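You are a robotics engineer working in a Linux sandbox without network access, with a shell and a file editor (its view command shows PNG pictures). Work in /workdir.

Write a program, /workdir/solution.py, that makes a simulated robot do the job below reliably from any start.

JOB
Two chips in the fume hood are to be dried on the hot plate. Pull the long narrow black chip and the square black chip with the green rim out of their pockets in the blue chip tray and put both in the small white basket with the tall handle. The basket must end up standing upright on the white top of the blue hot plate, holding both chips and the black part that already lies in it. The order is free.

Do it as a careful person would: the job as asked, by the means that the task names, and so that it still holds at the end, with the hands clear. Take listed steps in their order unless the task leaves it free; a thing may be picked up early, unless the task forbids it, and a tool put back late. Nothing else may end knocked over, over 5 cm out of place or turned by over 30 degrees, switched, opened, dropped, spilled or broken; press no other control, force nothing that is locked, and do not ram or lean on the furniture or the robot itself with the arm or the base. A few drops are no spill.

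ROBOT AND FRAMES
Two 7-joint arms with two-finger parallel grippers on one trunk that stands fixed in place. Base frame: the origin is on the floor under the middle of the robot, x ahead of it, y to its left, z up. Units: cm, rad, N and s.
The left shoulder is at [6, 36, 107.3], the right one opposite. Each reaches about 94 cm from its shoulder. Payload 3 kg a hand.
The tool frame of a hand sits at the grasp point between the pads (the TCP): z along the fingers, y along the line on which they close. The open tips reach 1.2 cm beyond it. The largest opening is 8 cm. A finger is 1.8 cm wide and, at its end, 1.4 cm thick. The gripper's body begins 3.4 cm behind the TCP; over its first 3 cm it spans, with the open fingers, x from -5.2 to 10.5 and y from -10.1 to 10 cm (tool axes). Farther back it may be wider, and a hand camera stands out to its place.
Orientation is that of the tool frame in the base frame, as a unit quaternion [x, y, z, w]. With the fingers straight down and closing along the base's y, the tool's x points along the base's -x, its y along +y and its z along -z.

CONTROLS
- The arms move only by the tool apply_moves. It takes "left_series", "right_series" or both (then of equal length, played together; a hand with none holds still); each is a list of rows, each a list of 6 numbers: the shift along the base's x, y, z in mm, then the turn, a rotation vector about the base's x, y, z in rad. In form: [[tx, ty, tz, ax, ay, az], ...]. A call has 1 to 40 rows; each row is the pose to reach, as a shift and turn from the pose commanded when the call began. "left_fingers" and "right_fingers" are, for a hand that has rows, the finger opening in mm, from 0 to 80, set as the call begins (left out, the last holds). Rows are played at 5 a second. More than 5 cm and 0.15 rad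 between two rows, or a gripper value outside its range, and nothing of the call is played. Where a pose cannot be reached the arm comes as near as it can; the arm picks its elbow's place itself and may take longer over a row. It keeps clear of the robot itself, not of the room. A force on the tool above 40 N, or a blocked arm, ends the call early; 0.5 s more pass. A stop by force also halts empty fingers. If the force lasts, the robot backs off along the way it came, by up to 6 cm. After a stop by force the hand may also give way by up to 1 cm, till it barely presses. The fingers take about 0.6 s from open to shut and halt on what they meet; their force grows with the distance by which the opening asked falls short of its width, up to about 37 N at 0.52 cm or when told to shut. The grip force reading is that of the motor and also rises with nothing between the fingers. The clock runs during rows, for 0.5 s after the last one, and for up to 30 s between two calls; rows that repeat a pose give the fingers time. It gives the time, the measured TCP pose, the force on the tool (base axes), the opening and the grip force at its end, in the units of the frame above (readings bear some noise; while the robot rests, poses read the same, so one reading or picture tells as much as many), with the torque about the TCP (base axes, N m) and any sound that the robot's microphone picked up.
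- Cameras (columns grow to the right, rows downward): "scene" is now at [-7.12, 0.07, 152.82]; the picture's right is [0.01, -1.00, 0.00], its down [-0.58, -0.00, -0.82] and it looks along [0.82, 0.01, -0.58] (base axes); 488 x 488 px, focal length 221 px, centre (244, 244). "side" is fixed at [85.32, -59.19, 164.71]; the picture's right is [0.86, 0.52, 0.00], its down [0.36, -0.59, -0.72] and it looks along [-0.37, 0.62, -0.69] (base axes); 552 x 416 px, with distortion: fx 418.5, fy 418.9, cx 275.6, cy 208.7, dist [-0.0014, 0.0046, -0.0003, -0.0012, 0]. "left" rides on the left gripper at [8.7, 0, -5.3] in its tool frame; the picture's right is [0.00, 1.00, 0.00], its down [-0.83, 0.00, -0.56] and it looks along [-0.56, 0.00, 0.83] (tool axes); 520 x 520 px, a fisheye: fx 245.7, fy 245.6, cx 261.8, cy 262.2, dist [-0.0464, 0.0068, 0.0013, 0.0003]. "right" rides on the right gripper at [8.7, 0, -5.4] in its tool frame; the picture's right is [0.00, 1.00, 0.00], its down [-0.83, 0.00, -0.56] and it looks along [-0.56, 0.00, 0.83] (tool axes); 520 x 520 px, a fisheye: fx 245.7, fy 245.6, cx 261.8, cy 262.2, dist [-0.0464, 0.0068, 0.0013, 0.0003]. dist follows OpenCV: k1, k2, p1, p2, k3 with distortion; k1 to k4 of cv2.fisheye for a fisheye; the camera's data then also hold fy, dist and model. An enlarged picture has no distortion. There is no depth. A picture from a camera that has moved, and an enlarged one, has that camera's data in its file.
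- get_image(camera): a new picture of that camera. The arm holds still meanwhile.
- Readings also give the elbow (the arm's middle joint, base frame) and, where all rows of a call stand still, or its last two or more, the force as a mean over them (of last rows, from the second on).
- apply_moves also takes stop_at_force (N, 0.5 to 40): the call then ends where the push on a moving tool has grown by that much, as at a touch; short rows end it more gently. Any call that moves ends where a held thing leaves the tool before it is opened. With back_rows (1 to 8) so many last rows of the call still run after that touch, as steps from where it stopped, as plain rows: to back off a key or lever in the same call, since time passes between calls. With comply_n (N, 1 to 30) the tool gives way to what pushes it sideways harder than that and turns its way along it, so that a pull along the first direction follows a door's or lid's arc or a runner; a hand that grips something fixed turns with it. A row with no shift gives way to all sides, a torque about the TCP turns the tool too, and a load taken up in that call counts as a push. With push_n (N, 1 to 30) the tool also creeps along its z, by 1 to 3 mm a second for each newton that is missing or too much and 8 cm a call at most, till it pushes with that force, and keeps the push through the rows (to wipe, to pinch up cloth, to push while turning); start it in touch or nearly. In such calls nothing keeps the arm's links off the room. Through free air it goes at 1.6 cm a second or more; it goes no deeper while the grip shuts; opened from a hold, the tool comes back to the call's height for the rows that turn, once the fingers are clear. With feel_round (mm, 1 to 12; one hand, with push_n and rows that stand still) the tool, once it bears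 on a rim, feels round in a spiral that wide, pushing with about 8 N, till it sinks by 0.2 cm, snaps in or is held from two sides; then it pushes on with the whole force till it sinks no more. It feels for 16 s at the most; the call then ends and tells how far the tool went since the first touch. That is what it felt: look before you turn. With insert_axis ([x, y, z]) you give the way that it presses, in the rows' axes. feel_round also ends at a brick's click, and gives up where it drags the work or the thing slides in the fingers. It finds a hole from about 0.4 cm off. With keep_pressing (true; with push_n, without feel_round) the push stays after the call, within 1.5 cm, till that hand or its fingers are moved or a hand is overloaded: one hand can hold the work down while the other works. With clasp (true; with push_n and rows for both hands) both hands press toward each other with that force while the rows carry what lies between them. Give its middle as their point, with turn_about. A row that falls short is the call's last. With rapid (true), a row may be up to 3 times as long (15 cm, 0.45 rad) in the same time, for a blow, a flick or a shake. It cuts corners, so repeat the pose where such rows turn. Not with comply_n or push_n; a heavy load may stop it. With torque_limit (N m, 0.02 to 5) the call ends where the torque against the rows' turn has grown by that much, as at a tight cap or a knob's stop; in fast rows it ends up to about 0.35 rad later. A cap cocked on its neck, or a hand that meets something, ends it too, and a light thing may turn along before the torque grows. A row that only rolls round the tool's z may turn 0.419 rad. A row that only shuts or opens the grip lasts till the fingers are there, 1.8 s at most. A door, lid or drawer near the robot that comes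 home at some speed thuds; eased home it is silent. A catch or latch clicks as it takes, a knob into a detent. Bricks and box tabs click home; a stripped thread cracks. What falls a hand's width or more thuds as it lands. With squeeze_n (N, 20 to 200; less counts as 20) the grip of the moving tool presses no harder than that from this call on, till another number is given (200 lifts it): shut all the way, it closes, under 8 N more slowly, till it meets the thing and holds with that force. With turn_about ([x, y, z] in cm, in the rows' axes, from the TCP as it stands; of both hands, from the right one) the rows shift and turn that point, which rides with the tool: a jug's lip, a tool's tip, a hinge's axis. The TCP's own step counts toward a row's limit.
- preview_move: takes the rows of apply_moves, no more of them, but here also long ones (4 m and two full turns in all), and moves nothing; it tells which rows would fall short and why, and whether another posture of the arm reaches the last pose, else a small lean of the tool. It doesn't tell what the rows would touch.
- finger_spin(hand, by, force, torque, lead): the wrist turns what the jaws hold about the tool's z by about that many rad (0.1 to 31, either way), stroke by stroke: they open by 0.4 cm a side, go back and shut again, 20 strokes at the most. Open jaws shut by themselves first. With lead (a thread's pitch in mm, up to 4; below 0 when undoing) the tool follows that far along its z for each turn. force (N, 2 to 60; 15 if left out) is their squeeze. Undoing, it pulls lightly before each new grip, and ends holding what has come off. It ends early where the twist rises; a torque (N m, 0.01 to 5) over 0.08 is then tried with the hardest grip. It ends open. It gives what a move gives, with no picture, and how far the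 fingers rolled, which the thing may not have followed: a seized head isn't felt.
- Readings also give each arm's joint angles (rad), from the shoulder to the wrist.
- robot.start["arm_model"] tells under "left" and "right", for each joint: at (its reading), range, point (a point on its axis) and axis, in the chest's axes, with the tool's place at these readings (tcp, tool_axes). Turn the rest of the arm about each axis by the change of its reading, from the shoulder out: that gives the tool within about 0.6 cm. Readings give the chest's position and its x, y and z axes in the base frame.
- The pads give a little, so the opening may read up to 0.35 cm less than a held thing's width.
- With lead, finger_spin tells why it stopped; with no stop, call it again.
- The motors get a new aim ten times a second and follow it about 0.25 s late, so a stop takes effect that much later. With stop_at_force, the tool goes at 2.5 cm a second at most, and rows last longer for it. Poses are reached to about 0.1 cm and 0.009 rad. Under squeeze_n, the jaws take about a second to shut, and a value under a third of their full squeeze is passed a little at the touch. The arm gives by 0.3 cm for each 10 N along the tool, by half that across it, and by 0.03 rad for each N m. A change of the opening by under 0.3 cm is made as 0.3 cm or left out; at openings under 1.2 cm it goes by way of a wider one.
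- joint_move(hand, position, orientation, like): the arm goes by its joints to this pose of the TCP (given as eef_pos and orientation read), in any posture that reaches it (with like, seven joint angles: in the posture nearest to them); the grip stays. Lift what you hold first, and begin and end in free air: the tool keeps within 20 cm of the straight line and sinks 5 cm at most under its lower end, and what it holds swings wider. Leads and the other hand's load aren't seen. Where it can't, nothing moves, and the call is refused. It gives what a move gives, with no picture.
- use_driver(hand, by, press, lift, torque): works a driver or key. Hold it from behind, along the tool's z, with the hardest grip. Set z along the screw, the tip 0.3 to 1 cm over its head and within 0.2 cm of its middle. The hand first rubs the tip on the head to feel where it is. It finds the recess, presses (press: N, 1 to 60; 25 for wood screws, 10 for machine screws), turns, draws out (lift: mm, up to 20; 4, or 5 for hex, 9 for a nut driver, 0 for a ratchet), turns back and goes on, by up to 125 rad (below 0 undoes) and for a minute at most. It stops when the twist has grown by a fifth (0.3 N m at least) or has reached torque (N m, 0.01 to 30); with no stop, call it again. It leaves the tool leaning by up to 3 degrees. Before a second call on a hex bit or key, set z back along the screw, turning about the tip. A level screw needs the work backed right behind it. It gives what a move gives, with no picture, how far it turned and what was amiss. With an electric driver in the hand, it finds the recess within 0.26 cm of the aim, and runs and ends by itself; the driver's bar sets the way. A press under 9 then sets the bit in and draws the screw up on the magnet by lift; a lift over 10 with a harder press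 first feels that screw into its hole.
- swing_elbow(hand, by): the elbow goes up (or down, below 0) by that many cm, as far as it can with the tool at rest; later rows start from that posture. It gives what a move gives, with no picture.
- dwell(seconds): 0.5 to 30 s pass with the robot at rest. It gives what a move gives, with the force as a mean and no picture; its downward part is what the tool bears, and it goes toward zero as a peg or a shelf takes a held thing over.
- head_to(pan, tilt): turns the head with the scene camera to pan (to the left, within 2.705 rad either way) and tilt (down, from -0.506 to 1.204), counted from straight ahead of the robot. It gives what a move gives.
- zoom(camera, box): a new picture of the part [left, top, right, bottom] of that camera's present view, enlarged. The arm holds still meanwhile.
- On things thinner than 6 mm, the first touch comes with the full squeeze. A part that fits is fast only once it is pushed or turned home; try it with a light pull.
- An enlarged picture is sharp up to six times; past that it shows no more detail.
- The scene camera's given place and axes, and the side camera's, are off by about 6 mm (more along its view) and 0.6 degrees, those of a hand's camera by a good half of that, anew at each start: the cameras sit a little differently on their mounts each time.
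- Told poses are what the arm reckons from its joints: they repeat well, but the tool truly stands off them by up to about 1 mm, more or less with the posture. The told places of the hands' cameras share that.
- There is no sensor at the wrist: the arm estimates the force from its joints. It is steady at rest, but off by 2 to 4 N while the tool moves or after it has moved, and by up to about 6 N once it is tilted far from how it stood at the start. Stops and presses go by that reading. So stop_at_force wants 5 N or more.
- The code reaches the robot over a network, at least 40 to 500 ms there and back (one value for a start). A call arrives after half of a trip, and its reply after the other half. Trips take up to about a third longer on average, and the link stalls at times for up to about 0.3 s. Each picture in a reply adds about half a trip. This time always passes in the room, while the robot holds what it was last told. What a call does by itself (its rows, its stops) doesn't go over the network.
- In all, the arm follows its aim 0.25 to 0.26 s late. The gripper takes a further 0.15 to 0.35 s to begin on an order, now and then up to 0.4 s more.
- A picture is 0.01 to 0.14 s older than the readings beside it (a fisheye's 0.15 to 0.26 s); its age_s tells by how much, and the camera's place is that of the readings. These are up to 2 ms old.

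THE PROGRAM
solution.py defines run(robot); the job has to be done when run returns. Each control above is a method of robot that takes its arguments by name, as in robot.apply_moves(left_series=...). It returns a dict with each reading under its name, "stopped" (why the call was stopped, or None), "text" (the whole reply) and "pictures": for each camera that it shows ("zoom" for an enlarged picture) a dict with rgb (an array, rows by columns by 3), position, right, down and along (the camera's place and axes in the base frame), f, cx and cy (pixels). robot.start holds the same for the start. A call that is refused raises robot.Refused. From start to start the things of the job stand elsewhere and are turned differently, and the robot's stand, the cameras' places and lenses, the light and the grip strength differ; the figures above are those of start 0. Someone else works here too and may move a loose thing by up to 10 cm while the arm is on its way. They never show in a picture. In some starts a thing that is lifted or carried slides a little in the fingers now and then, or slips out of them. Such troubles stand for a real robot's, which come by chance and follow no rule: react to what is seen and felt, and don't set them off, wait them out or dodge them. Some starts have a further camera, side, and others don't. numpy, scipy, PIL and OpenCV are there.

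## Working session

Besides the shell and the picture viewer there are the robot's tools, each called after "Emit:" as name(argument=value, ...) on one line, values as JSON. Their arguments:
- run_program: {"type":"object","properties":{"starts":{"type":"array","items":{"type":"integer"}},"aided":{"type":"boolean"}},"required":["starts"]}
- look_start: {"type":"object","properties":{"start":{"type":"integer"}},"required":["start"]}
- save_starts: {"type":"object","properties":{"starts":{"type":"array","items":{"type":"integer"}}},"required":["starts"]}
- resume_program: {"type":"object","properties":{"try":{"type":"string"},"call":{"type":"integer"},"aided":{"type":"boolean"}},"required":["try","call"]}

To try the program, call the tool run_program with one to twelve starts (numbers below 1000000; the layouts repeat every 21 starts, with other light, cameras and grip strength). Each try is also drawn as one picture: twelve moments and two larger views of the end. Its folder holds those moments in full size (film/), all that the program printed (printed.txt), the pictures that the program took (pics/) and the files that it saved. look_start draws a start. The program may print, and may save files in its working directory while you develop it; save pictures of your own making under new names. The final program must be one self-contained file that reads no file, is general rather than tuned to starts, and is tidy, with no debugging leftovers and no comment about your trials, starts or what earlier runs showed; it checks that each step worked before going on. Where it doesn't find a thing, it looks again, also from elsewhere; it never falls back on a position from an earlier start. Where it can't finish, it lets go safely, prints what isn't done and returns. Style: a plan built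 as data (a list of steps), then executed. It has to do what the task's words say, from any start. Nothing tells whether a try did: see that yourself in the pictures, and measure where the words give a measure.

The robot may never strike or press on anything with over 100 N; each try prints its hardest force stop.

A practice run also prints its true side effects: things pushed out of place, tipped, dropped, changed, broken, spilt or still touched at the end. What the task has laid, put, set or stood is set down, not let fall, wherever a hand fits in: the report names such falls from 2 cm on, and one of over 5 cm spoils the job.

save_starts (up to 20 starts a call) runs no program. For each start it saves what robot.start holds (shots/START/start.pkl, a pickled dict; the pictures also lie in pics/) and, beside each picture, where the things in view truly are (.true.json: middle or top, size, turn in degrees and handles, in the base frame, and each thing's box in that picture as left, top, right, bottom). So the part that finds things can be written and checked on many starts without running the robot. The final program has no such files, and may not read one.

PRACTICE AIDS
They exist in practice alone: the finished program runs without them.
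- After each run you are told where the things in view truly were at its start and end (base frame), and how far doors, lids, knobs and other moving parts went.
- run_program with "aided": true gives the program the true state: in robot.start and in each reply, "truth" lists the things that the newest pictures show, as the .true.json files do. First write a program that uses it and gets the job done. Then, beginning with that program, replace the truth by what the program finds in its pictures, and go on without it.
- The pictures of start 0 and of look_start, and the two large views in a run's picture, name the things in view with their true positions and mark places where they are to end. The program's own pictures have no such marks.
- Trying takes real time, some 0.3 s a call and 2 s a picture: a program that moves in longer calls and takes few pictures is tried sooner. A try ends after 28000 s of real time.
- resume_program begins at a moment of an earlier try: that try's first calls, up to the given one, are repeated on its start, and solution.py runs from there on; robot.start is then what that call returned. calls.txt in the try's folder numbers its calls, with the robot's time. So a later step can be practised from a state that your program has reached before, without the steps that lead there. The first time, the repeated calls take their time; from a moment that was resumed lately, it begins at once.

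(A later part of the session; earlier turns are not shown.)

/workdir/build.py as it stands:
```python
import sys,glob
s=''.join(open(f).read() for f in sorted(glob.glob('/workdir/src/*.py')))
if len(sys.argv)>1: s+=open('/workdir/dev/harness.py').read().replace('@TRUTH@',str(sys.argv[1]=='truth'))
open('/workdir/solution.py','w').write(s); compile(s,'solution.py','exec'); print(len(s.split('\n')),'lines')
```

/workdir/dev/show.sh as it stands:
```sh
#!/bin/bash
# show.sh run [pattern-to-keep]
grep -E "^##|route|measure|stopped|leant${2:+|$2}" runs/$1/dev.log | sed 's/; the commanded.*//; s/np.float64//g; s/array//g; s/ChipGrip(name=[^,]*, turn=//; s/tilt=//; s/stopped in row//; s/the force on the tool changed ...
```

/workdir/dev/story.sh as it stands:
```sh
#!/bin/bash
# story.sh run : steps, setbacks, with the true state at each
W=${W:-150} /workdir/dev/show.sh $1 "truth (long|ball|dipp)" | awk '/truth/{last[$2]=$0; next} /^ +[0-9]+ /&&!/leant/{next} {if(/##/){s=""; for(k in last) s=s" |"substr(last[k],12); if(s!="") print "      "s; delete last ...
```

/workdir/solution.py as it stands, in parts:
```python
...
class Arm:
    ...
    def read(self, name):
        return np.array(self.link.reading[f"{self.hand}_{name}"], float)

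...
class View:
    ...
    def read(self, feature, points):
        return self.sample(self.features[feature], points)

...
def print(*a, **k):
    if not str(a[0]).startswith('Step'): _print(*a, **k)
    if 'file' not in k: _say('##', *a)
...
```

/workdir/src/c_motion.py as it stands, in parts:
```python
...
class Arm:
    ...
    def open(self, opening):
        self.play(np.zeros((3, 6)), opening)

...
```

```bash
cd /workdir; W=200 dev/story.sh 037_start5033 | head -70; echo ======; W=200 dev/story.sh 037_start5034 | head -50;  echo ======; W=200 dev/story.sh 037_start5012 | head -50
```

```text
 | bk [73.5, -20.0, 95.2] 133.0 tilt 0 | sq [47.5, -1.0, 88.1] -90.0 tilt 0 | lg [51.8, 8.0, 88.5] 72.0 tilt 5
> check the head's camera against a hand's
 route right (40, 20, 10, 17) m 1.00
 measure right square chip found [47.46 -0.96 87.9 -0.75] ERR [-0.04 0.04 -0.75]
> stand the basket within easy reach
 route left (([71. , -3. , 87.5 , 73.46]), 180, 35, (-60.04172269152434)) m 0.90
 measure left basket found [ 73.42 -19.97 87.5 133.14] ERR [-0.14 0.1 0.14]
 measure left basket found [ 73.47 -20.02 87.5 133.5 ] ERR [-0.09 0.05 0.5 ]
 | bk [71.0, -3.2, 95.2] 74.0 tilt 0
> lay the long chip in the basket
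 route right (0, 25.0), 0, False) m 0.60
 measure right long chip found [51.89 7.91 87.9 74.25] ERR [ 0.09 -0.09 2.25]
 | sq [47.7, -1.1, 88.1] -91.0 tilt 0 | lg [51.7, 8.0, 88.5] 73.0 tilt 5
 !! what the right hand held has slipped out
 | lg [51.6, 8.0, 88.5] 73.0 tilt 5
 !! the right arm finds no free way
> lay the long chip in the basket
 route left (0, 0), -20, False) m 0.15
 measure left long chip found [51.59 7.85 87.9 72.39] ERR [-0.01 -0.15 -0.61]
 measure left basket found [70.82 -3.47 87.5 73.5 ] ERR [-0.15 -0.18 -0.5 ]
 measure left basket found [ 70.87 -3.35 87.5 -106.5 ] ERR [-0.1 -0.05 -0.5 ]
 | sq [47.7, -1.1, 88.1] -91.0 tilt 0 | lg [70.8, -3.6, 89.7] 53.0 tilt 0
> lay the square chip in the basket
 route right (180, 0), -20, False) m 0.66
 measure right square chip found [47.71 -1.07 87.9 -1.89] ERR [ 0.01 0.03 -0.89]
 | sq [47.6, -1.1, 88.1] -92.0 tilt 0
 !! what the right hand held has slipped out
> lay the square chip in the basket
 route right (180, 0), -20, False) m 0.66
 measure right square chip found [47.61 -1.13 87.9 -2.64] ERR [ 0.01 -0.03 -0.64]
 | sq [47.7, 0.1, 88.1] -92.0 tilt 0
 !! the fingers do not hold the square chip
 | sq [47.6, 0.1, 88.1] -92.0 tilt 0
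> lay the square chip in the basket
 route left (270, 0), -20, False) m 0.20
 measure left square chip found [47.52 0.07 87.9 -1.5 ] ERR [-0.08 -0.03 0.5 ]
 measure left basket found [70.83 -3.45 87.5 73.5 ] ERR [-0.15 -0.15 -0.5 ]
 measure left basket found [ 70.75 -3.43 87.5 -106.86] ERR [-0.22 -0.13 -0.86]
 | sq [71.0, -3.3, 90.3] -37.0 tilt 0 | lg [70.8, -3.7, 89.7] 53.0 tilt 1
> stand the basket on the hot plate
 route left (([60.05, 32.1 , 97. , 44.25]), 180, 50, (-30.0)) m 0.66
 measure left basket found [71.05 -3.1 87.5 73.5 ] ERR [ 0.08 0.2 -0.5 ]
 measure left basket found [71.02 -3.2 87.5 73.86] ERR [ 0.05 0.1 -0.14]
 | bk [71.2, -2.8, 95.2] 73.0 tilt 0 | sq [71.3, -2.6, 90.3] -39.0 tilt 0 | lg [71.0, -3.3, 89.7] 52.0 tilt 0
 !! what the left hand held has slipped out
> stand the basket on the hot plate
 route right (([60.05, 32.1 , 97. , 73.5 ]), 0, 50, (0.0)) m 0.55
 measure right basket found [71.12 -2.92 87.5 72.75] ERR [-0.05 -0.03 -0.25]
 measure right basket found [71.07 -2.97 87.5 73.11] ERR [-0.1 -0.08 0.11]
 | bk [60.2, 32.3, 104.7] 74.0 tilt 0 | sq [60.3, 32.4, 99.8] -39.0 tilt 0 | lg [60.0, 31.7, 99.2] 53.0 tilt 0
## Done: the basket stands on the hot plate with both chips.
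======
 | bk [82.4, -25.2, 95.2] -168.0 tilt 0 | sq [47.5, -21.0, 88.1] -90.0 tilt 0 | lg [50.9, -14.2, 88.6] -136.0 tilt 0
> check the head's camera against a hand's
 route left (0, 0, 10, 17) m 1.00
 measure left square chip found [ 47.44 -21.01 87.9 0.36] ERR [-0.06 -0.01 0.36]
> stand the basket within easy reach
 route right (([ 63.5 , -11. , 87.5 , 11.75]), 90, 0, (180.88691399385618)) m 0.77
 measure right basket found [ 82.5 -25.28 87.5 -169.5 ] ERR [ 0. -0.1 -1.5]
 measure right basket found [ 82.52 -25.28 87.5 -169.14] ERR [ 0.03 -0.1 -1.14]
 | bk [63.6, -11.0, 95.2] 12.0 tilt 0
> lay the long chip in the basket
 route left (0, 0), -20, False) m 0.71
 measure left long chip found [ 50.94 -14.17 87.9 43.11] ERR [ 0.04 0.03 -0.89]
 measure left basket found [ 63.35 -11.02 87.5 11.64] ERR [-0.15 -0. -0.36]
 measure left basket found [ 63.35 -10.97 87.5 -168.36] ERR [-0.15 0.05 -0.36]
 | sq [47.6, -21.1, 88.1] -90.0 tilt 0 | lg [63.8, -11.2, 89.7] -171.0 tilt 0
> lay the square chip in the basket
 route left (0, 0), 0, False) m 0.74
 measure left square chip found [ 47.55 -21.12 87.9 0. ] ERR [-0.05 -0.02 0. ]
 measure left basket found [ 63.3 -11.08 87.5 -168. ] ERR [-0.2 -0.06 0. ]
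 measure left basket found [ 63.25 -11.1 87.5 11.61] ERR [-0.25 -0.08 -0.39]
 | sq [62.0, -11.4, 90.1] -78.0 tilt 21 | lg [64.5, -10.8, 89.7] -168.0 tilt 0
> stand the basket on the hot plate
 route right (([59.65, 12. , 97. , 11.25]), 90, 50, (0.0)) m 0.99
 measure right basket found [ 63.3 -10.75 87.5 12.36] ERR [-0.2 0.27 0.36]
 measure right basket found [ 63.25 -10.72 87.5 12.75] ERR [-0.25 0.3 0.75]
 | bk [59.7, 11.8, 104.7] 11.0 tilt 0 | sq [58.1, -14.4, 87.7] 94.0 tilt 180 | lg [58.4, 11.4, 99.2] -156.0 tilt 0
> lay the square chip in the basket
 route right (0, 25.0), 20, False) m 0.00
 measure right square chip found [ 58.07 -14.21 87.9 4.5 ] ERR [-0.03 0.19 0.5 ]
 measure right basket found [59.67 11.93 97. 11.64] ERR [0.07 0.15 0.64]
 measure right basket found None ERR None
 | sq [59.8, 12.0, 99.8] 122.0 tilt 180
## Done: the basket stands on the hot plate with both chips.
======
 | bk [73.5, -20.0, 95.2] 133.0 tilt 0 | sq [47.5, -1.0, 88.1] -90.0 tilt 0 | lg [51.8, 8.0, 88.5] 72.0 tilt 5
> check the head's camera against a hand's
 route right (0, 20, 10, 17) m 1.00
 measure right square chip found [47.33 -1.08 87.9 0.39] ERR [-0.17 -0.08 0.39]
> stand the basket within easy reach
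 route left (([69.5 , 4. , 87.5 , 76.63]), 180, 35, (-56.12261299522311)) m 0.99
 measure left basket found [ 73.47 -20.02 87.5 133.5 ] ERR [-0.09 0.05 0.5 ]
 measure left basket found [ 73.47 -20.07 87.5 133.5 ] ERR [-0.09 -0. 0.5 ]
 | bk [69.5, 3.9, 95.2] 77.0 tilt 0
> lay the long chip in the basket
 route left (0, 0), 0, False) m 0.34
 measure left long chip found [51.79 7.96 87.9 71.25] ERR [-0.01 -0.04 -0.75]
 measure left basket found [ 69.45 3.68 87.5 -103.89] ERR [-0.03 -0.13 -0.89]
 measure left basket found [ 69.45 3.75 87.5 -103.5 ] ERR [-0.03 -0.05 -0.5 ]
 | lg [69.3, 4.1, 89.7] 79.0 tilt 0
> lay the square chip in the basket
 route right (180, 0), 20, False) m 0.89
 measure right square chip found [47.49 -1.04 87.9 0.36] ERR [-0.01 -0.04 0.36]
 | sq [42.9, -0.6, 88.1] -24.0 tilt 9
 !! what the right hand held has slipped out
 | sq [43.0, -1.1, 88.1] -4.0 tilt 11
> look closer for what is missing
 route left (0, 0, 10, 17) m 1.00
 measure left square chip found [42.91 -1.04 87.9 86.61] ERR [-0.09 0.06 0.61]
> lay the square chip in the basket
 route right (90, 0), -20, False) m 0.20
 measure right square chip found [43.02 -1.11 87.9 85.11] ERR [ 0.02 -0.01 -0.89]
 | sq [39.6, -3.6, 87.7] 5.0 tilt 0
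 !! the fingers do not hold the square chip
> lay the square chip in the basket
 route left (0, 0), -20, False) m 0.32
 measure left square chip found [39.43 -3.61 87.9 5.25] ERR [-0.17 -0.01 0.25]
 measure left basket found [69.42 3.7 87.5 76.5 ] ERR [-0.05 -0.1 -0.5 ]
 measure left basket found [ 69.4 3.85 87.5 165.75] ERR [-0.08 0.05 -1.25]
 | sq [69.7, 3.7, 90.3] 56.0 tilt 0 | lg [69.3, 4.0, 89.7] 79.0 tilt 0
> stand the basket on the hot plate
 route right (([59.95, 31.75, 97. , 76.14]), 0, 50, (0.0)) m 0.64
 measure right basket found [69.45 3.85 87.5 76.86] ERR [-0.03 0.05 -0.14]
 measure right basket found [69.5 3.83 87.5 77.25] ERR [0.02 0.02 0.25]
 | bk [59.9, 31.9, 104.7] 76.0 tilt 0 | sq [60.1, 31.7, 99.8] 55.0 tilt 0 | lg [59.7, 32.0, 99.2] 78.0 tilt 0
## Done: the basket stands on the hot plate with both chips.
```

```bash
cd /workdir; ls runs/037_start5034 runs/037_start5034/film; ls runs/037_start5034/pics | tail -60 | tr '\n' ' '; grep -n "" runs/037_start5034/dev.log | sed -n '150,260p' | cut -c1-220
```

```text
runs/037_start5034:
calls.txt
dev.log
film
film.png
p002.pkl
p005.pkl
p008.pkl
p009.pkl
p010.pkl
p011.pkl
p012.pkl
p018.pkl
p019.pkl
p025.pkl
p026.pkl
p027.pkl
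p028.pkl
p029.pkl
p030.pkl
p031.pkl
p032.pkl
p033.pkl
p039.pkl
p041.pkl
p043.pkl
p063.pkl
p064.pkl
p065.pkl
p066.pkl
p072.pkl
p074.pkl
p084.pkl
p088.pkl
p090.pkl
p103.pkl
p104.pkl
p105.pkl
p112.pkl
p133.pkl
p137.pkl
p139.pkl
p153.pkl
p154.pkl
p162.pkl
p164.pkl
p169.pkl
p184.pkl
p185.pkl
p186.pkl
p193.pkl
p206.pkl
p210.pkl
p212.pkl
p225.pkl
p226.pkl
p227.pkl
p228.pkl
pics
printed.txt
solution.py
start.pkl

runs/037_start5034/film:
00_0s.png
01_21s.png
02_45s.png
03_65s.png
04_90s.png
05_120s.png
06_150s.png
07_188s.png
08_238s.png
09_279s.png
10_349s.png
11_417s.png
083_zoom.json 083_zoom.png 085_zoom.json 085_zoom.png 092_left.json 092_left.png 095_left.json 095_left.png 107_zoom.json 107_zoom.png 111_left.json 111_left.png 114_left.json 114_left.png 129_zoom.json 129_zoom.png 130_zoom.json 130_zoom.png 131_zoom.json 131_zoom.png 139_left.json 139_left.png 163_zoom.json 163_zoom.png 168_left.json 168_left.png 170_left.json 170_left.png 186_zoom.json 186_zoom.png 187_zoom.json 187_zoom.png 196_right.json 196_right.png 198_right.json 198_right.png 203_zoom.json 203_zoom.png 220_zoom.json 220_zoom.png 221_zoom.json 221_zoom.png 222_zoom.json 222_zoom.png 230_right.json 230_right.png 244_zoom.json 244_zoom.png 248_right.json 248_right.png 251_right.json 251_right.png 265_zoom.json 265_zoom.png 266_zoom.json 266_zoom.png 267_zoom.json 267_zoom.png 268_zoom.json 268_zoom.png 150:  102 joint l t=192.0 [22.01, 42.0, 114.04] F [2.5, -1.1, 0.6] w 1.95 g 0.2   
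151:      find hot plate zoom span 64 score 0.93 [59.65 12.   97.    0.  ]
152:      find tray zoom span 64 score 0.94 [ 50.35 -16.15  87.5   -0.39]
153:      find basket zoom span 6 score 0.98 [ 63.77 -11.05  87.5   11.64]
154:      find square chip zoom span 6 score 1.03 [ 47.53 -21.12  87.9    0.  ]
155:    survey {'hot ': ([59.6, 12.0, 97.0, 0.0], [-0.4, 0.0, 0]), 'tray': ([50.3, -16.2, 87.5, -0.4], None), 'bask': ([63.8, -11.0, 87.5, 11.6], [0.3, -0.0, 0]), 'squa': ([47.5, -21.1, 87.9, 0.0], [-0.1, -0.0, 0])}
156:## Step: lay the square chip in the basket
157:    route left (ChipGrip(name='square chip', turn=0, tilt=0), 0, False) margin 0.74 [ 0.83  0.69  0.09  1.29 -0.06  1.16  0.91] cpu 41
158:  106 joint l t=201.1 [27.39, 29.16, 120.69] F [-0.6, 0.7, -0.4] w 1.95 g 0.1   
159:  107 joint l t=203.1 [27.6, 12.49, 116.58] F [0.3, 1.6, 2.0] w 1.95 g 0.1   
160:  108 joint l t=205.1 [29.16, -1.71, 109.32] F [-0.2, 0.3, 1.9] w 1.95 g 0.0   
161:  109 joint l t=206.8 [39.54, -13.51, 104.32] F [-0.5, 0.2, 1.3] w 1.95 g 0.1   
162:  110 joint l t=208.5 [52.68, -21.1, 98.19] F [0.0, 0.1, 1.3] w 1.95 g 0.1   
163:  111 apply l t=210.3 [52.69, -21.1, 98.17] F [0.2, -0.6, 0.7] w 4.13 g 0.0 {'left_fingers': 41.5}  
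164:      find square chip fish span 6 score 0.91 [ 47.55 -21.12  87.9    0.  ]
165:    measure left square chip found [ 47.55 -21.12  87.9    0.  ] ERR [-0.05 -0.02  0.  ]
166:  113 apply l t=212.8 [47.82, -21.14, 91.33] F [0.6, -0.9, 2.0] w 4.13 g 0.1   
167:  114 apply l t=214.4 [47.8, -21.12, 89.99] F [0.5, -0.7, 1.4] w 4.13 g 0.0 {'stop_at_force': 8}  
168:  115 apply l t=216.0 [47.8, -21.12, 89.75] F [1.4, -2.2, 2.1] w 4.13 g 0.1   
169:  116 apply l t=217.4 [47.81, -21.12, 89.62] F [1.0, -2.8, 2.1] w 4.13 g 0.1   
170:  117 apply l t=218.9 [47.81, -21.13, 89.58] F [1.1, -1.7, 5.4] w 4.13 g 0.1   
171:  118 apply l t=220.3 [47.82, -21.16, 89.57] F [0.7, -0.7, 8.8] w 4.13 g 0.2   
172:      truth ball grid chip [47.6, -21.2, 88.1] -90.0 tilt 0
173:      truth chip tray [50.2, -16.1, 87.8] -90.0 tilt 0
174:  119 apply l t=223.0 [47.79, -21.23, 89.57] F [1.1, -0.5, 8.6] w 3.38 g 18.8 {'left_fingers': 0.0}  
175:      truth ball grid chip [47.6, -21.0, 88.8] -90.0 tilt 0
176:  120 apply l t=224.8 [47.84, -21.02, 90.27] F [1.7, -0.8, -0.7] w 3.38 g 19.5   
177:      truth ball grid chip [49.3, -21.2, 88.5] -90.0 tilt 0
178:  121 apply l t=226.9 [49.52, -21.19, 90.02] F [-0.7, -0.7, 0.6] w 3.38 g 19.1   
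179:      truth ball grid chip [49.2, -21.2, 88.3] -90.0 tilt 7
180:  122 apply l t=228.7 [49.52, -21.17, 90.13] F [-0.6, 0.1, 0.6] w 4.39 g 0.0 {'left_fingers': 43.50000000000001}  
181:  123 apply l t=230.2 [49.51, -21.18, 91.61] F [0.8, 0.1, -0.1] w 4.39 g 0.0   
182:  124 apply l t=232.0 [50.33, -21.1, 91.11] F [1.2, 0.8, 1.4] w 4.39 g 0.1   
183:  125 apply l t=233.6 [50.45, -21.12, 89.7] F [0.9, 0.5, 2.4] w 4.39 g 0.0 {'stop_at_force': 8}  
184:  126 apply l t=235.0 [50.47, -21.13, 89.5] F [2.0, -0.1, 2.5] w 4.39 g 0.1   
185:  127 apply l t=236.4 [50.48, -21.12, 89.33] F [0.7, -1.5, 2.3] w 4.39 g 0.1   
186:      truth ball grid chip [49.0, -21.2, 88.3] -90.0 tilt 6
187:  128 apply l t=237.9 [50.48, -21.12, 89.33] F [0.0, -0.5, 5.5] w 4.39 g 0.0   
188:  129 apply l t=239.3 [50.47, -21.12, 89.33] F [0.3, -1.4, 2.1] w 4.39 g 0.0   
189:      truth ball grid chip [48.9, -21.1, 88.3] -90.0 tilt 6
190:  130 apply l t=241.9 [50.47, -21.12, 89.33] F [0.3, -1.5, 1.7] w 3.41 g 18.2 {'left_fingers': 0.0}  
191:      truth ball grid chip [48.9, -21.1, 89.5] -90.0 tilt 6
192:  131 apply l t=244.0 [50.47, -21.1, 90.59] F [0.0, -0.8, -1.0] w 3.41 g 18.8   
193:      truth ball grid chip [48.8, -21.2, 93.1] -90.0 tilt 6
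194:  132 apply l t=245.6 [50.42, -21.18, 94.16] F [1.1, -2.0, -1.0] w 3.41 g 18.5   
195:      find basket zoom span 22 score 0.18 no
196:      truth ball grid chip [48.8, -21.1, 98.4] -90.0 tilt 6
197:  134 apply l t=247.9 [50.36, -21.05, 99.45] F [1.0, -0.3, -0.8] w 3.41 g 18.5   
198:      truth ball grid chip [59.0, -12.1, 100.8] -78.0 tilt 33
199:  135 apply l t=250.4 [59.87, -11.92, 102.49] F [-0.9, -1.8, 1.4] w 3.41 g 18.0   
200:      truth ball grid chip [59.0, -12.0, 100.8] -78.0 tilt 33
201:  136 apply l t=251.6 [59.84, -11.82, 102.51] F [0.7, -2.9, 0.7] w 3.41 g 18.0   
202:      find basket fish span 6 score 0.91 [  63.3   -11.08   87.5  -168.  ]
203:    measure left basket found [  63.3   -11.08   87.5  -168.  ] ERR [-0.2  -0.06  0.  ]
204:      truth ball grid chip [63.0, -11.2, 94.7] -78.0 tilt 48
205:  138 apply l t=254.2 [63.42, -11.12, 96.54] F [-0.9, -1.2, 1.7] w 3.41 g 17.8   
206:      find basket fish span 22 score 0.67 [ 63.25 -11.1   87.5   11.61]
207:    measure left basket found [ 63.25 -11.1   87.5   11.61] ERR [-0.25 -0.08 -0.39]
208:      truth long chip [63.7, -11.2, 90.2] -171.0 tilt 17
209:      truth ball grid chip [62.9, -11.2, 91.5] -78.0 tilt 45
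210:  140 apply l t=257.3 [63.37, -11.11, 93.23] F [0.4, -1.9, 6.3] w 3.41 g 18.3 {'stop_at_force': 8}  
211:      truth long chip [64.1, -11.0, 89.7] -168.0 tilt 0
212:      truth ball grid chip [62.9, -11.2, 91.1] -78.0 tilt 45
213:  141 apply l t=258.8 [63.38, -11.07, 92.88] F [1.4, -2.6, 1.7] w 3.41 g 18.2   
214:      truth long chip [64.3, -10.9, 89.7] -168.0 tilt 0
215:      truth ball grid chip [62.9, -11.2, 90.9] -78.0 tilt 45
216:  142 apply l t=260.2 [63.38, -11.08, 92.65] F [0.0, -1.3, 1.4] w 3.41 g 18.1   
217:      truth long chip [64.5, -10.8, 89.7] -168.0 tilt 0
218:      truth ball grid chip [62.9, -11.2, 90.7] -78.0 tilt 45
219:  143 apply l t=261.7 [63.39, -11.1, 92.44] F [-0.3, -2.8, 1.9] w 3.41 g 17.9   
220:  144 apply l t=263.1 [63.39, -11.07, 92.42] F [-0.2, -3.2, 5.7] w 3.41 g 18.7   
221:      truth ball grid chip [62.0, -11.4, 90.1] -78.0 tilt 21
222:  145 apply l t=264.9 [63.39, -11.05, 92.24] F [0.6, -2.5, 1.6] w 4.0 g 0.1 {'left_fingers': 39.6}  
223:  146 apply l t=267.1 [63.36, -11.07, 96.5] F [0.3, -1.3, -1.2] w 4.0 g 0.2   
224:  147 apply l t=268.8 [59.36, -11.87, 102.49] F [1.1, -0.6, 1.3] w 4.0 g 0.0   
225:  148 joint l t=272.6 [45.29, -5.25, 101.43] F [0.2, -1.9, 0.8] w 4.0 g 0.1   
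226:  149 joint l t=274.2 [41.6, 12.15, 107.03] F [0.4, -2.0, 0.3] w 4.0 g 0.1   
227:  150 joint l t=275.9 [33.26, 27.06, 110.02] F [-0.4, -1.4, 0.0] w 4.0 g 0.1   
228:  151 joint l t=277.5 [22.33, 36.28, 109.82] F [3.1, -0.4, 0.8] w 4.0 g 0.1   
229:  152 joint l t=279.4 [22.03, 42.01, 114.04] F [1.4, -0.6, -0.1] w 4.0 g 0.0   
230:      find hot plate zoom span 64 score 0.93 [59.65 12.   97.    0.  ]
231:      find tray zoom span 64 score 0.99 [ 50.4  -16.1   87.5   -0.75]
232:      find basket zoom span 6 score 0.94 [ 63.83 -11.2   87.5   11.25]
233:    survey {'hot ': ([59.6, 12.0, 97.0, 0.0], [-0.4, 0.0, 0]), 'tray': ([50.4, -16.1, 87.5, -0.8], None), 'bask': ([63.8, -11.2, 87.5, 11.2], [0.3, -0.2, -1])}
234:## Step: stand the basket on the hot plate
235:    route right (array([59.65, 12.  , 97.  , 11.25]), 90, 50, np.float64(0.0)) margin 0.99 [-0.96  0.95  1.42  1.7  -0.08  1.12 -1.44] cpu 49
236:  155 joint r t=286.8 [25.35, -41.13, 107.51] F [-1.8, 2.6, 1.5] w 4.34 g 0.0   
237:  156 joint r t=288.4 [38.18, -42.33, 105.5] F [-2.3, 1.8, -0.2] w 4.34 g 0.1   
238:  157 joint r t=290.4 [46.95, -54.62, 102.0] F [-1.3, 0.4, 0.0] w 4.34 g 0.1   
239:  158 joint r t=292.1 [55.75, -47.74, 96.48] F [-1.0, 0.8, -0.1] w 4.34 g 0.1   
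240:  159 joint r t=293.9 [64.36, -41.79, 100.05] F [-2.0, 1.8, -0.7] w 4.34 g 0.1   
241:  160 joint r t=295.8 [68.42, -17.53, 109.43] F [-2.2, 0.8, -1.1] w 4.34 g 0.1   
242:  161 apply r t=297.2 [68.42, -17.58, 109.44] F [-1.4, 0.9, -0.6] w 4.34 g 0.0 {'right_fingers': 44.0}  
243:      find basket fish span 6 score 0.91 [ 63.3  -10.75  87.5   12.36]
244:    measure right basket found [ 63.3  -10.75  87.5   12.36] ERR [-0.2   0.27  0.36]
245:  163 apply r t=300.1 [67.04, -12.68, 103.69] F [-0.5, 0.6, 0.0] w 4.34 g 0.0   
246:      find basket fish span 22 score 0.95 [ 63.25 -10.72  87.5   12.75]
247:    measure right basket found [ 63.25 -10.72  87.5   12.75] ERR [-0.25  0.3   0.75]
248:  165 apply r t=302.7 [66.48, -10.02, 101.39] F [-0.5, 1.4, -0.8] w 4.34 g 0.0   
249:      truth long chip [64.4, -10.8, 89.7] -168.0 tilt 0
250:      truth dipping basket [63.4, -11.1, 95.3] 13.0 tilt 0
251:      truth ball grid chip [61.8, -11.4, 90.1] -77.0 tilt 20
252:      truth power module [62.6, -11.3, 88.6] 12.0 tilt 0
253:  166 apply r t=305.3 [66.49, -10.03, 101.39] F [-0.9, 0.9, -1.1] w 0.75 g 33.7 {'right_fingers': 0.0}  
254:      truth long chip [64.4, -10.8, 93.7] -168.0 tilt 0
255:      truth dipping basket [63.4, -11.1, 99.3] 13.0 tilt 0
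256:      truth ball grid chip [61.8, -11.5, 94.1] -77.0 tilt 20
257:      truth power module [62.6, -11.3, 92.6] 12.0 tilt 0
258:  167 apply r t=307.8 [66.46, -10.05, 105.37] F [-1.4, 0.7, -2.1] w 0.75 g 34.0   
259:  168 apply r t=309.0 [66.45, -10.06, 105.37] F [-1.4, 0.8, -2.1] w 0.75 g 33.9   
260:      find hot plate zoom span 22 score 0.97 [59.8 11.9 97.   0. ]
```

```bash
cd /workdir; grep -n "" runs/037_start5034/dev.log | sed -n '260,340p' | cut -c1-220; python3 -c "
from PIL import Image
ims=[Image.open('runs/037_start5034/pics/'+n) for n in ['187_zoom.png','196_right.png','198_right.png','203_zoom.png','220_zoom.png','221_zoom.png']]
W=Image.new('RGB',(1560,1040))
for i,im in enumerate(ims):
    im=im.convert('RGB'); im.thumbnail((520,520)); W.paste(im,(520*(i%3),520*(i//3)))
W.save('/tmp/m.png')"
```

```text
260:      find hot plate zoom span 22 score 0.97 [59.8 11.9 97.   0. ]
261:      truth long chip [62.1, -11.3, 102.6] -156.0 tilt 1
262:      truth dipping basket [63.4, -11.0, 108.2] 12.0 tilt 1
263:      truth ball grid chip [58.1, -14.4, 87.7] 94.0 tilt 180
264:      truth power module [62.5, -10.6, 101.5] 9.0 tilt 1
265:      truth chip tray [50.2, -16.1, 87.8] -91.0 tilt 0
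266:  170 apply r t=311.8 [66.54, -10.05, 114.95] F [-2.0, 3.0, -2.2] w 0.75 g 34.3   ['heard: thud']
267:      truth long chip [58.4, 11.4, 102.6] -156.0 tilt 1
268:      truth dipping basket [59.7, 11.7, 108.1] 11.0 tilt 1
269:      truth power module [58.8, 12.1, 101.5] 8.0 tilt 1
270:  171 apply r t=315.4 [62.83, 12.61, 114.88] F [-1.6, 1.5, -2.5] w 0.75 g 34.3   
271:      truth long chip [58.5, 11.4, 99.3] -156.0 tilt 1
272:      truth dipping basket [59.7, 11.7, 104.8] 12.0 tilt 1
273:      truth power module [58.8, 12.1, 98.2] 8.0 tilt 1
274:  172 apply r t=317.9 [62.85, 12.65, 111.59] F [-1.7, 1.5, 1.0] w 0.75 g 34.1 {'stop_at_force': 8}  
275:      truth long chip [58.4, 11.4, 99.3] -156.0 tilt 1
276:      truth power module [58.8, 12.1, 98.1] 8.0 tilt 1
277:  173 apply r t=319.4 [62.84, 12.65, 111.58] F [-1.7, 2.1, 4.5] w 0.75 g 33.9   
278:      truth power module [58.8, 12.1, 98.2] 8.0 tilt 1
279:  174 apply r t=320.8 [62.84, 12.64, 111.59] F [-2.0, 1.6, 2.5] w 0.75 g 33.7   
280:      truth long chip [58.4, 11.4, 99.2] -156.0 tilt 0
281:      truth dipping basket [59.7, 11.8, 104.7] 11.0 tilt 0
282:      truth power module [58.8, 12.1, 98.1] 8.0 tilt 0
283:  175 apply r t=322.6 [62.81, 12.65, 111.46] F [-2.4, 1.4, -0.6] w 4.34 g 0.0 {'right_fingers': 44.0}  
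284:  176 apply r t=324.3 [63.4, 10.01, 113.18] F [-1.7, 1.6, -0.7] w 4.34 g 0.1   
285:  177 apply r t=325.9 [63.41, 9.7, 119.02] F [-2.9, 0.7, -2.0] w 4.34 g 0.1   
286:  178 joint r t=330.6 [45.57, 23.64, 115.43] F [-1.8, 4.2, -0.7] w 4.34 g 0.2   
287:  179 joint r t=332.2 [28.91, 20.18, 97.74] F [0.5, 2.7, -0.8] w 4.34 g 0.1   
288:  180 joint r t=334.8 [29.59, 9.71, 98.2] F [-1.4, 3.0, 0.1] w 4.34 g 0.0   
289:  181 joint r t=336.5 [31.16, -2.26, 101.68] F [0.0, 0.9, 0.4] w 4.34 g 0.0   
290:  182 joint r t=338.4 [27.83, -30.46, 104.62] F [-0.2, 1.5, 0.1] w 4.34 g 0.1   
291:  183 joint r t=340.5 [21.98, -42.01, 114.03] F [-1.5, 2.7, -0.2] w 4.34 g 0.0   
292:      find hot plate zoom span 64 score 0.91 [59.65 12.05 97.    0.39]
293:      find tray zoom span 64 score 0.99 [ 50.4  -16.1   87.5   -0.75]
294:      find basket zoom span 6 score 0.76 [59.82 11.6  97.   11.25]
295:      find square chip zoom span 6 score 0.81 [ 57.92 -14.34  87.9    4.5 ]
296:    survey {'hot ': ([59.6, 12.1, 97.0, 0.4], [-0.4, 0.1, 0]), 'tray': ([50.4, -16.1, 87.5, -0.8], None), 'bask': ([59.8, 11.6, 97.0, 11.2], [0.2, -0.2, 0]), 'squa': ([57.9, -14.3, 87.9, 4.5], [-0.2, 0.1, 0])}
297:## Step: lay the square chip in the basket
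298:    route right (ChipGrip(name='square chip', turn=0, tilt=25.0), 20, False) margin 0.00 [ 0.77  0.16 -0.4   2.28 -0.22  0.31  0.5 ] cpu 57
299:  187 joint r t=349.5 [30.64, -47.09, 111.51] F [-1.2, 0.9, 0.4] w 4.34 g 0.2   
300:  188 joint r t=351.3 [39.47, -43.22, 105.46] F [-3.8, 1.0, 0.8] w 4.34 g 0.0   
301:  189 joint r t=352.9 [46.2, -32.66, 102.03] F [-2.1, 0.5, -0.3] w 4.34 g 0.0   
302:  190 joint r t=354.5 [48.49, -16.62, 97.47] F [-0.5, 1.7, 2.7] w 4.34 g 0.0   
303:  191 joint r t=356.2 [62.49, -13.98, 98.37] F [-0.7, 0.4, 2.0] w 4.34 g 0.1   
304:  192 apply r t=358.0 [62.47, -13.99, 98.37] F [-0.8, 0.3, 2.2] w 4.86 g 0.1 {'right_fingers': 48.5}  
305:      find square chip fish span 6 score 1.06 [ 58.07 -14.21  87.9    4.5 ]
306:    measure right square chip found [ 58.07 -14.21  87.9    4.5 ] ERR [-0.03  0.19  0.5 ]
307:  194 apply r t=360.7 [58.57, -14.18, 91.36] F [-0.5, 0.7, 2.0] w 4.86 g 0.2   
308:  195 apply r t=362.3 [58.57, -14.14, 89.96] F [-0.5, 0.5, 0.9] w 4.86 g 0.0 {'stop_at_force': 8}  
309:  196 apply r t=363.7 [58.57, -14.13, 89.82] F [-1.3, 0.1, 0.8] w 4.86 g 0.0   
310:  197 apply r t=365.2 [58.53, -14.15, 89.59] F [-1.7, 0.4, 1.1] w 4.86 g 0.0   
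311:  198 apply r t=366.7 [58.64, -14.13, 89.39] F [-1.5, 0.4, 0.7] w 4.86 g 0.0   
312:  199 apply r t=368.1 [58.62, -14.12, 89.22] F [-1.2, 0.5, 1.0] w 4.86 g 0.1   
313:  200 apply r t=369.6 [58.61, -14.12, 89.02] F [-1.5, -0.5, 1.7] w 4.86 g 0.0   
314:  201 apply r t=371.0 [58.61, -14.12, 89.02] F [-1.8, -0.7, 5.1] w 4.86 g 0.0   
315:  202 apply r t=372.5 [58.59, -14.11, 89.13] F [-1.3, -0.3, 0.4] w 4.86 g 0.1   
316:      truth ball grid chip [58.1, -14.2, 87.7] 95.0 tilt 180
317:  203 apply r t=375.3 [58.59, -14.09, 89.13] F [-2.1, 0.2, 0.4] w 3.38 g 19.0 {'right_fingers': 0.0}  
318:      truth ball grid chip [58.1, -14.2, 88.9] 95.0 tilt 179
319:  204 apply r t=377.3 [58.61, -14.16, 90.36] F [-1.6, -1.4, -0.5] w 3.38 g 18.5   
320:      truth ball grid chip [58.1, -14.3, 92.9] 95.0 tilt 180
321:  205 apply r t=379.2 [58.6, -14.16, 94.3] F [-0.9, 1.4, 1.1] w 3.38 g 18.6   
322:      truth ball grid chip [58.1, -14.2, 92.9] 95.0 tilt 180
323:      find basket zoom span 22 score 0.76 [59.82 11.83 97.   11.25]
324:      truth ball grid chip [59.6, -14.2, 107.6] 95.0 tilt 179
325:  207 apply r t=382.4 [60.17, -14.13, 109.01] F [-3.2, 1.0, 2.0] w 3.38 g 18.5   
326:      truth ball grid chip [55.9, 9.3, 110.6] 122.0 tilt 179
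327:  208 apply r t=386.1 [56.37, 9.58, 112.02] F [-2.7, -0.4, 0.0] w 3.38 g 18.8   
328:      truth ball grid chip [55.9, 9.2, 110.6] 122.0 tilt 179
329:  209 apply r t=387.2 [56.39, 9.47, 112.02] F [-2.7, 1.4, 0.6] w 3.38 g 19.0   
330:      find basket fish span 6 score 0.73 [59.67 11.93 97.   11.64]
331:    measure right basket found [59.67 11.93 97.   11.64] ERR [0.07 0.15 0.64]
332:      truth ball grid chip [59.7, 11.9, 104.4] 122.0 tilt 164
333:  211 apply r t=389.9 [59.85, 11.99, 105.89] F [-2.7, 0.5, -1.0] w 3.38 g 18.8   
334:      find basket fish span 22 score 0.34 no
335:    measure right basket found None ERR None
336:      truth ball grid chip [59.7, 11.9, 100.9] 122.0 tilt 162
337:  213 apply r t=393.2 [59.79, 12.04, 102.46] F [-0.1, 1.1, -0.4] w 3.38 g 18.7 {'stop_at_force': 8}  
338:      truth ball grid chip [59.7, 11.9, 100.6] 122.0 tilt 162
339:  214 apply r t=394.8 [59.79, 12.0, 102.23] F [-0.5, 0.3, -0.3] w 3.38 g 18.3   
340:      truth ball grid chip [59.7, 11.9, 100.4] 122.0 tilt 162
```

View /tmp/m.png

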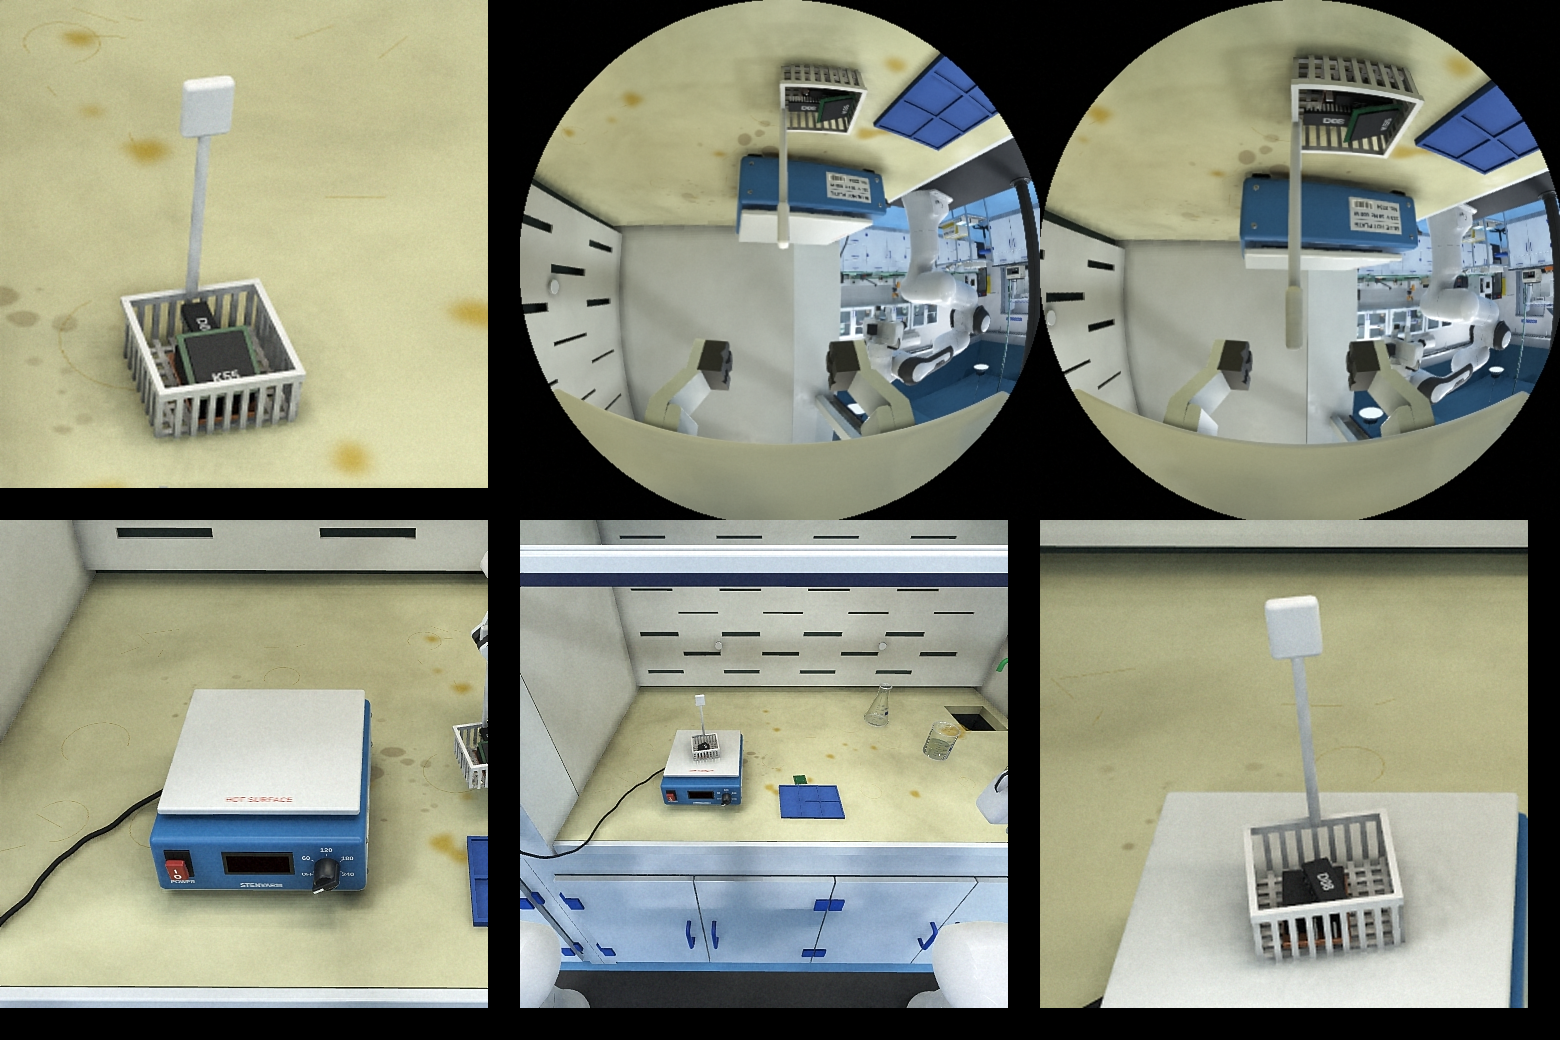

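```bash
cd /workdir; python3 build.py; awk 'length>120{print FILENAME": "FNR": "length}' solution.py; python3 -m pyflakes solution.py 2>&1 | head; python3 - <<'E'
import ast,re
s=open('/workdir/solution.py').read()
t=ast.parse(s)
names=set()
for n in ast.walk(t):
    if isinstance(n,(ast.FunctionDef,ast.ClassDef)): names.add(n.name)
    if isinstance(n,ast.Name) and isinstance(n.ctx,ast.Store): names.add(n.id)
    if isinstance(n,ast.Attribute) and isinstance(n.ctx,ast.Store): names.add(n.attr)
    if isinstance(n,ast.alias): names.add(n.asname or n.name)
print([n for n in sorted(names) if len(re.findall(r'\b'+n+r'\b',s))<2])
print(re.findall(r'.*\bopen\(.*',s))
E
cp solution.py /tmp/solution_038.py
```

```text
1453 lines
python3.13: No module named pyflakes
['flat', 'run']
['    def open(self, opening):', '        self.open(min(self.opening + 1, 8))', '        arm.open(grip.width + (next(self.pinch_slacks) if in_pocket else 1.4))', '        arm.open(arm.opening + 0.55)', '        arm.open(width + 3.5)', '        arm.open(width + 3.5)']
```

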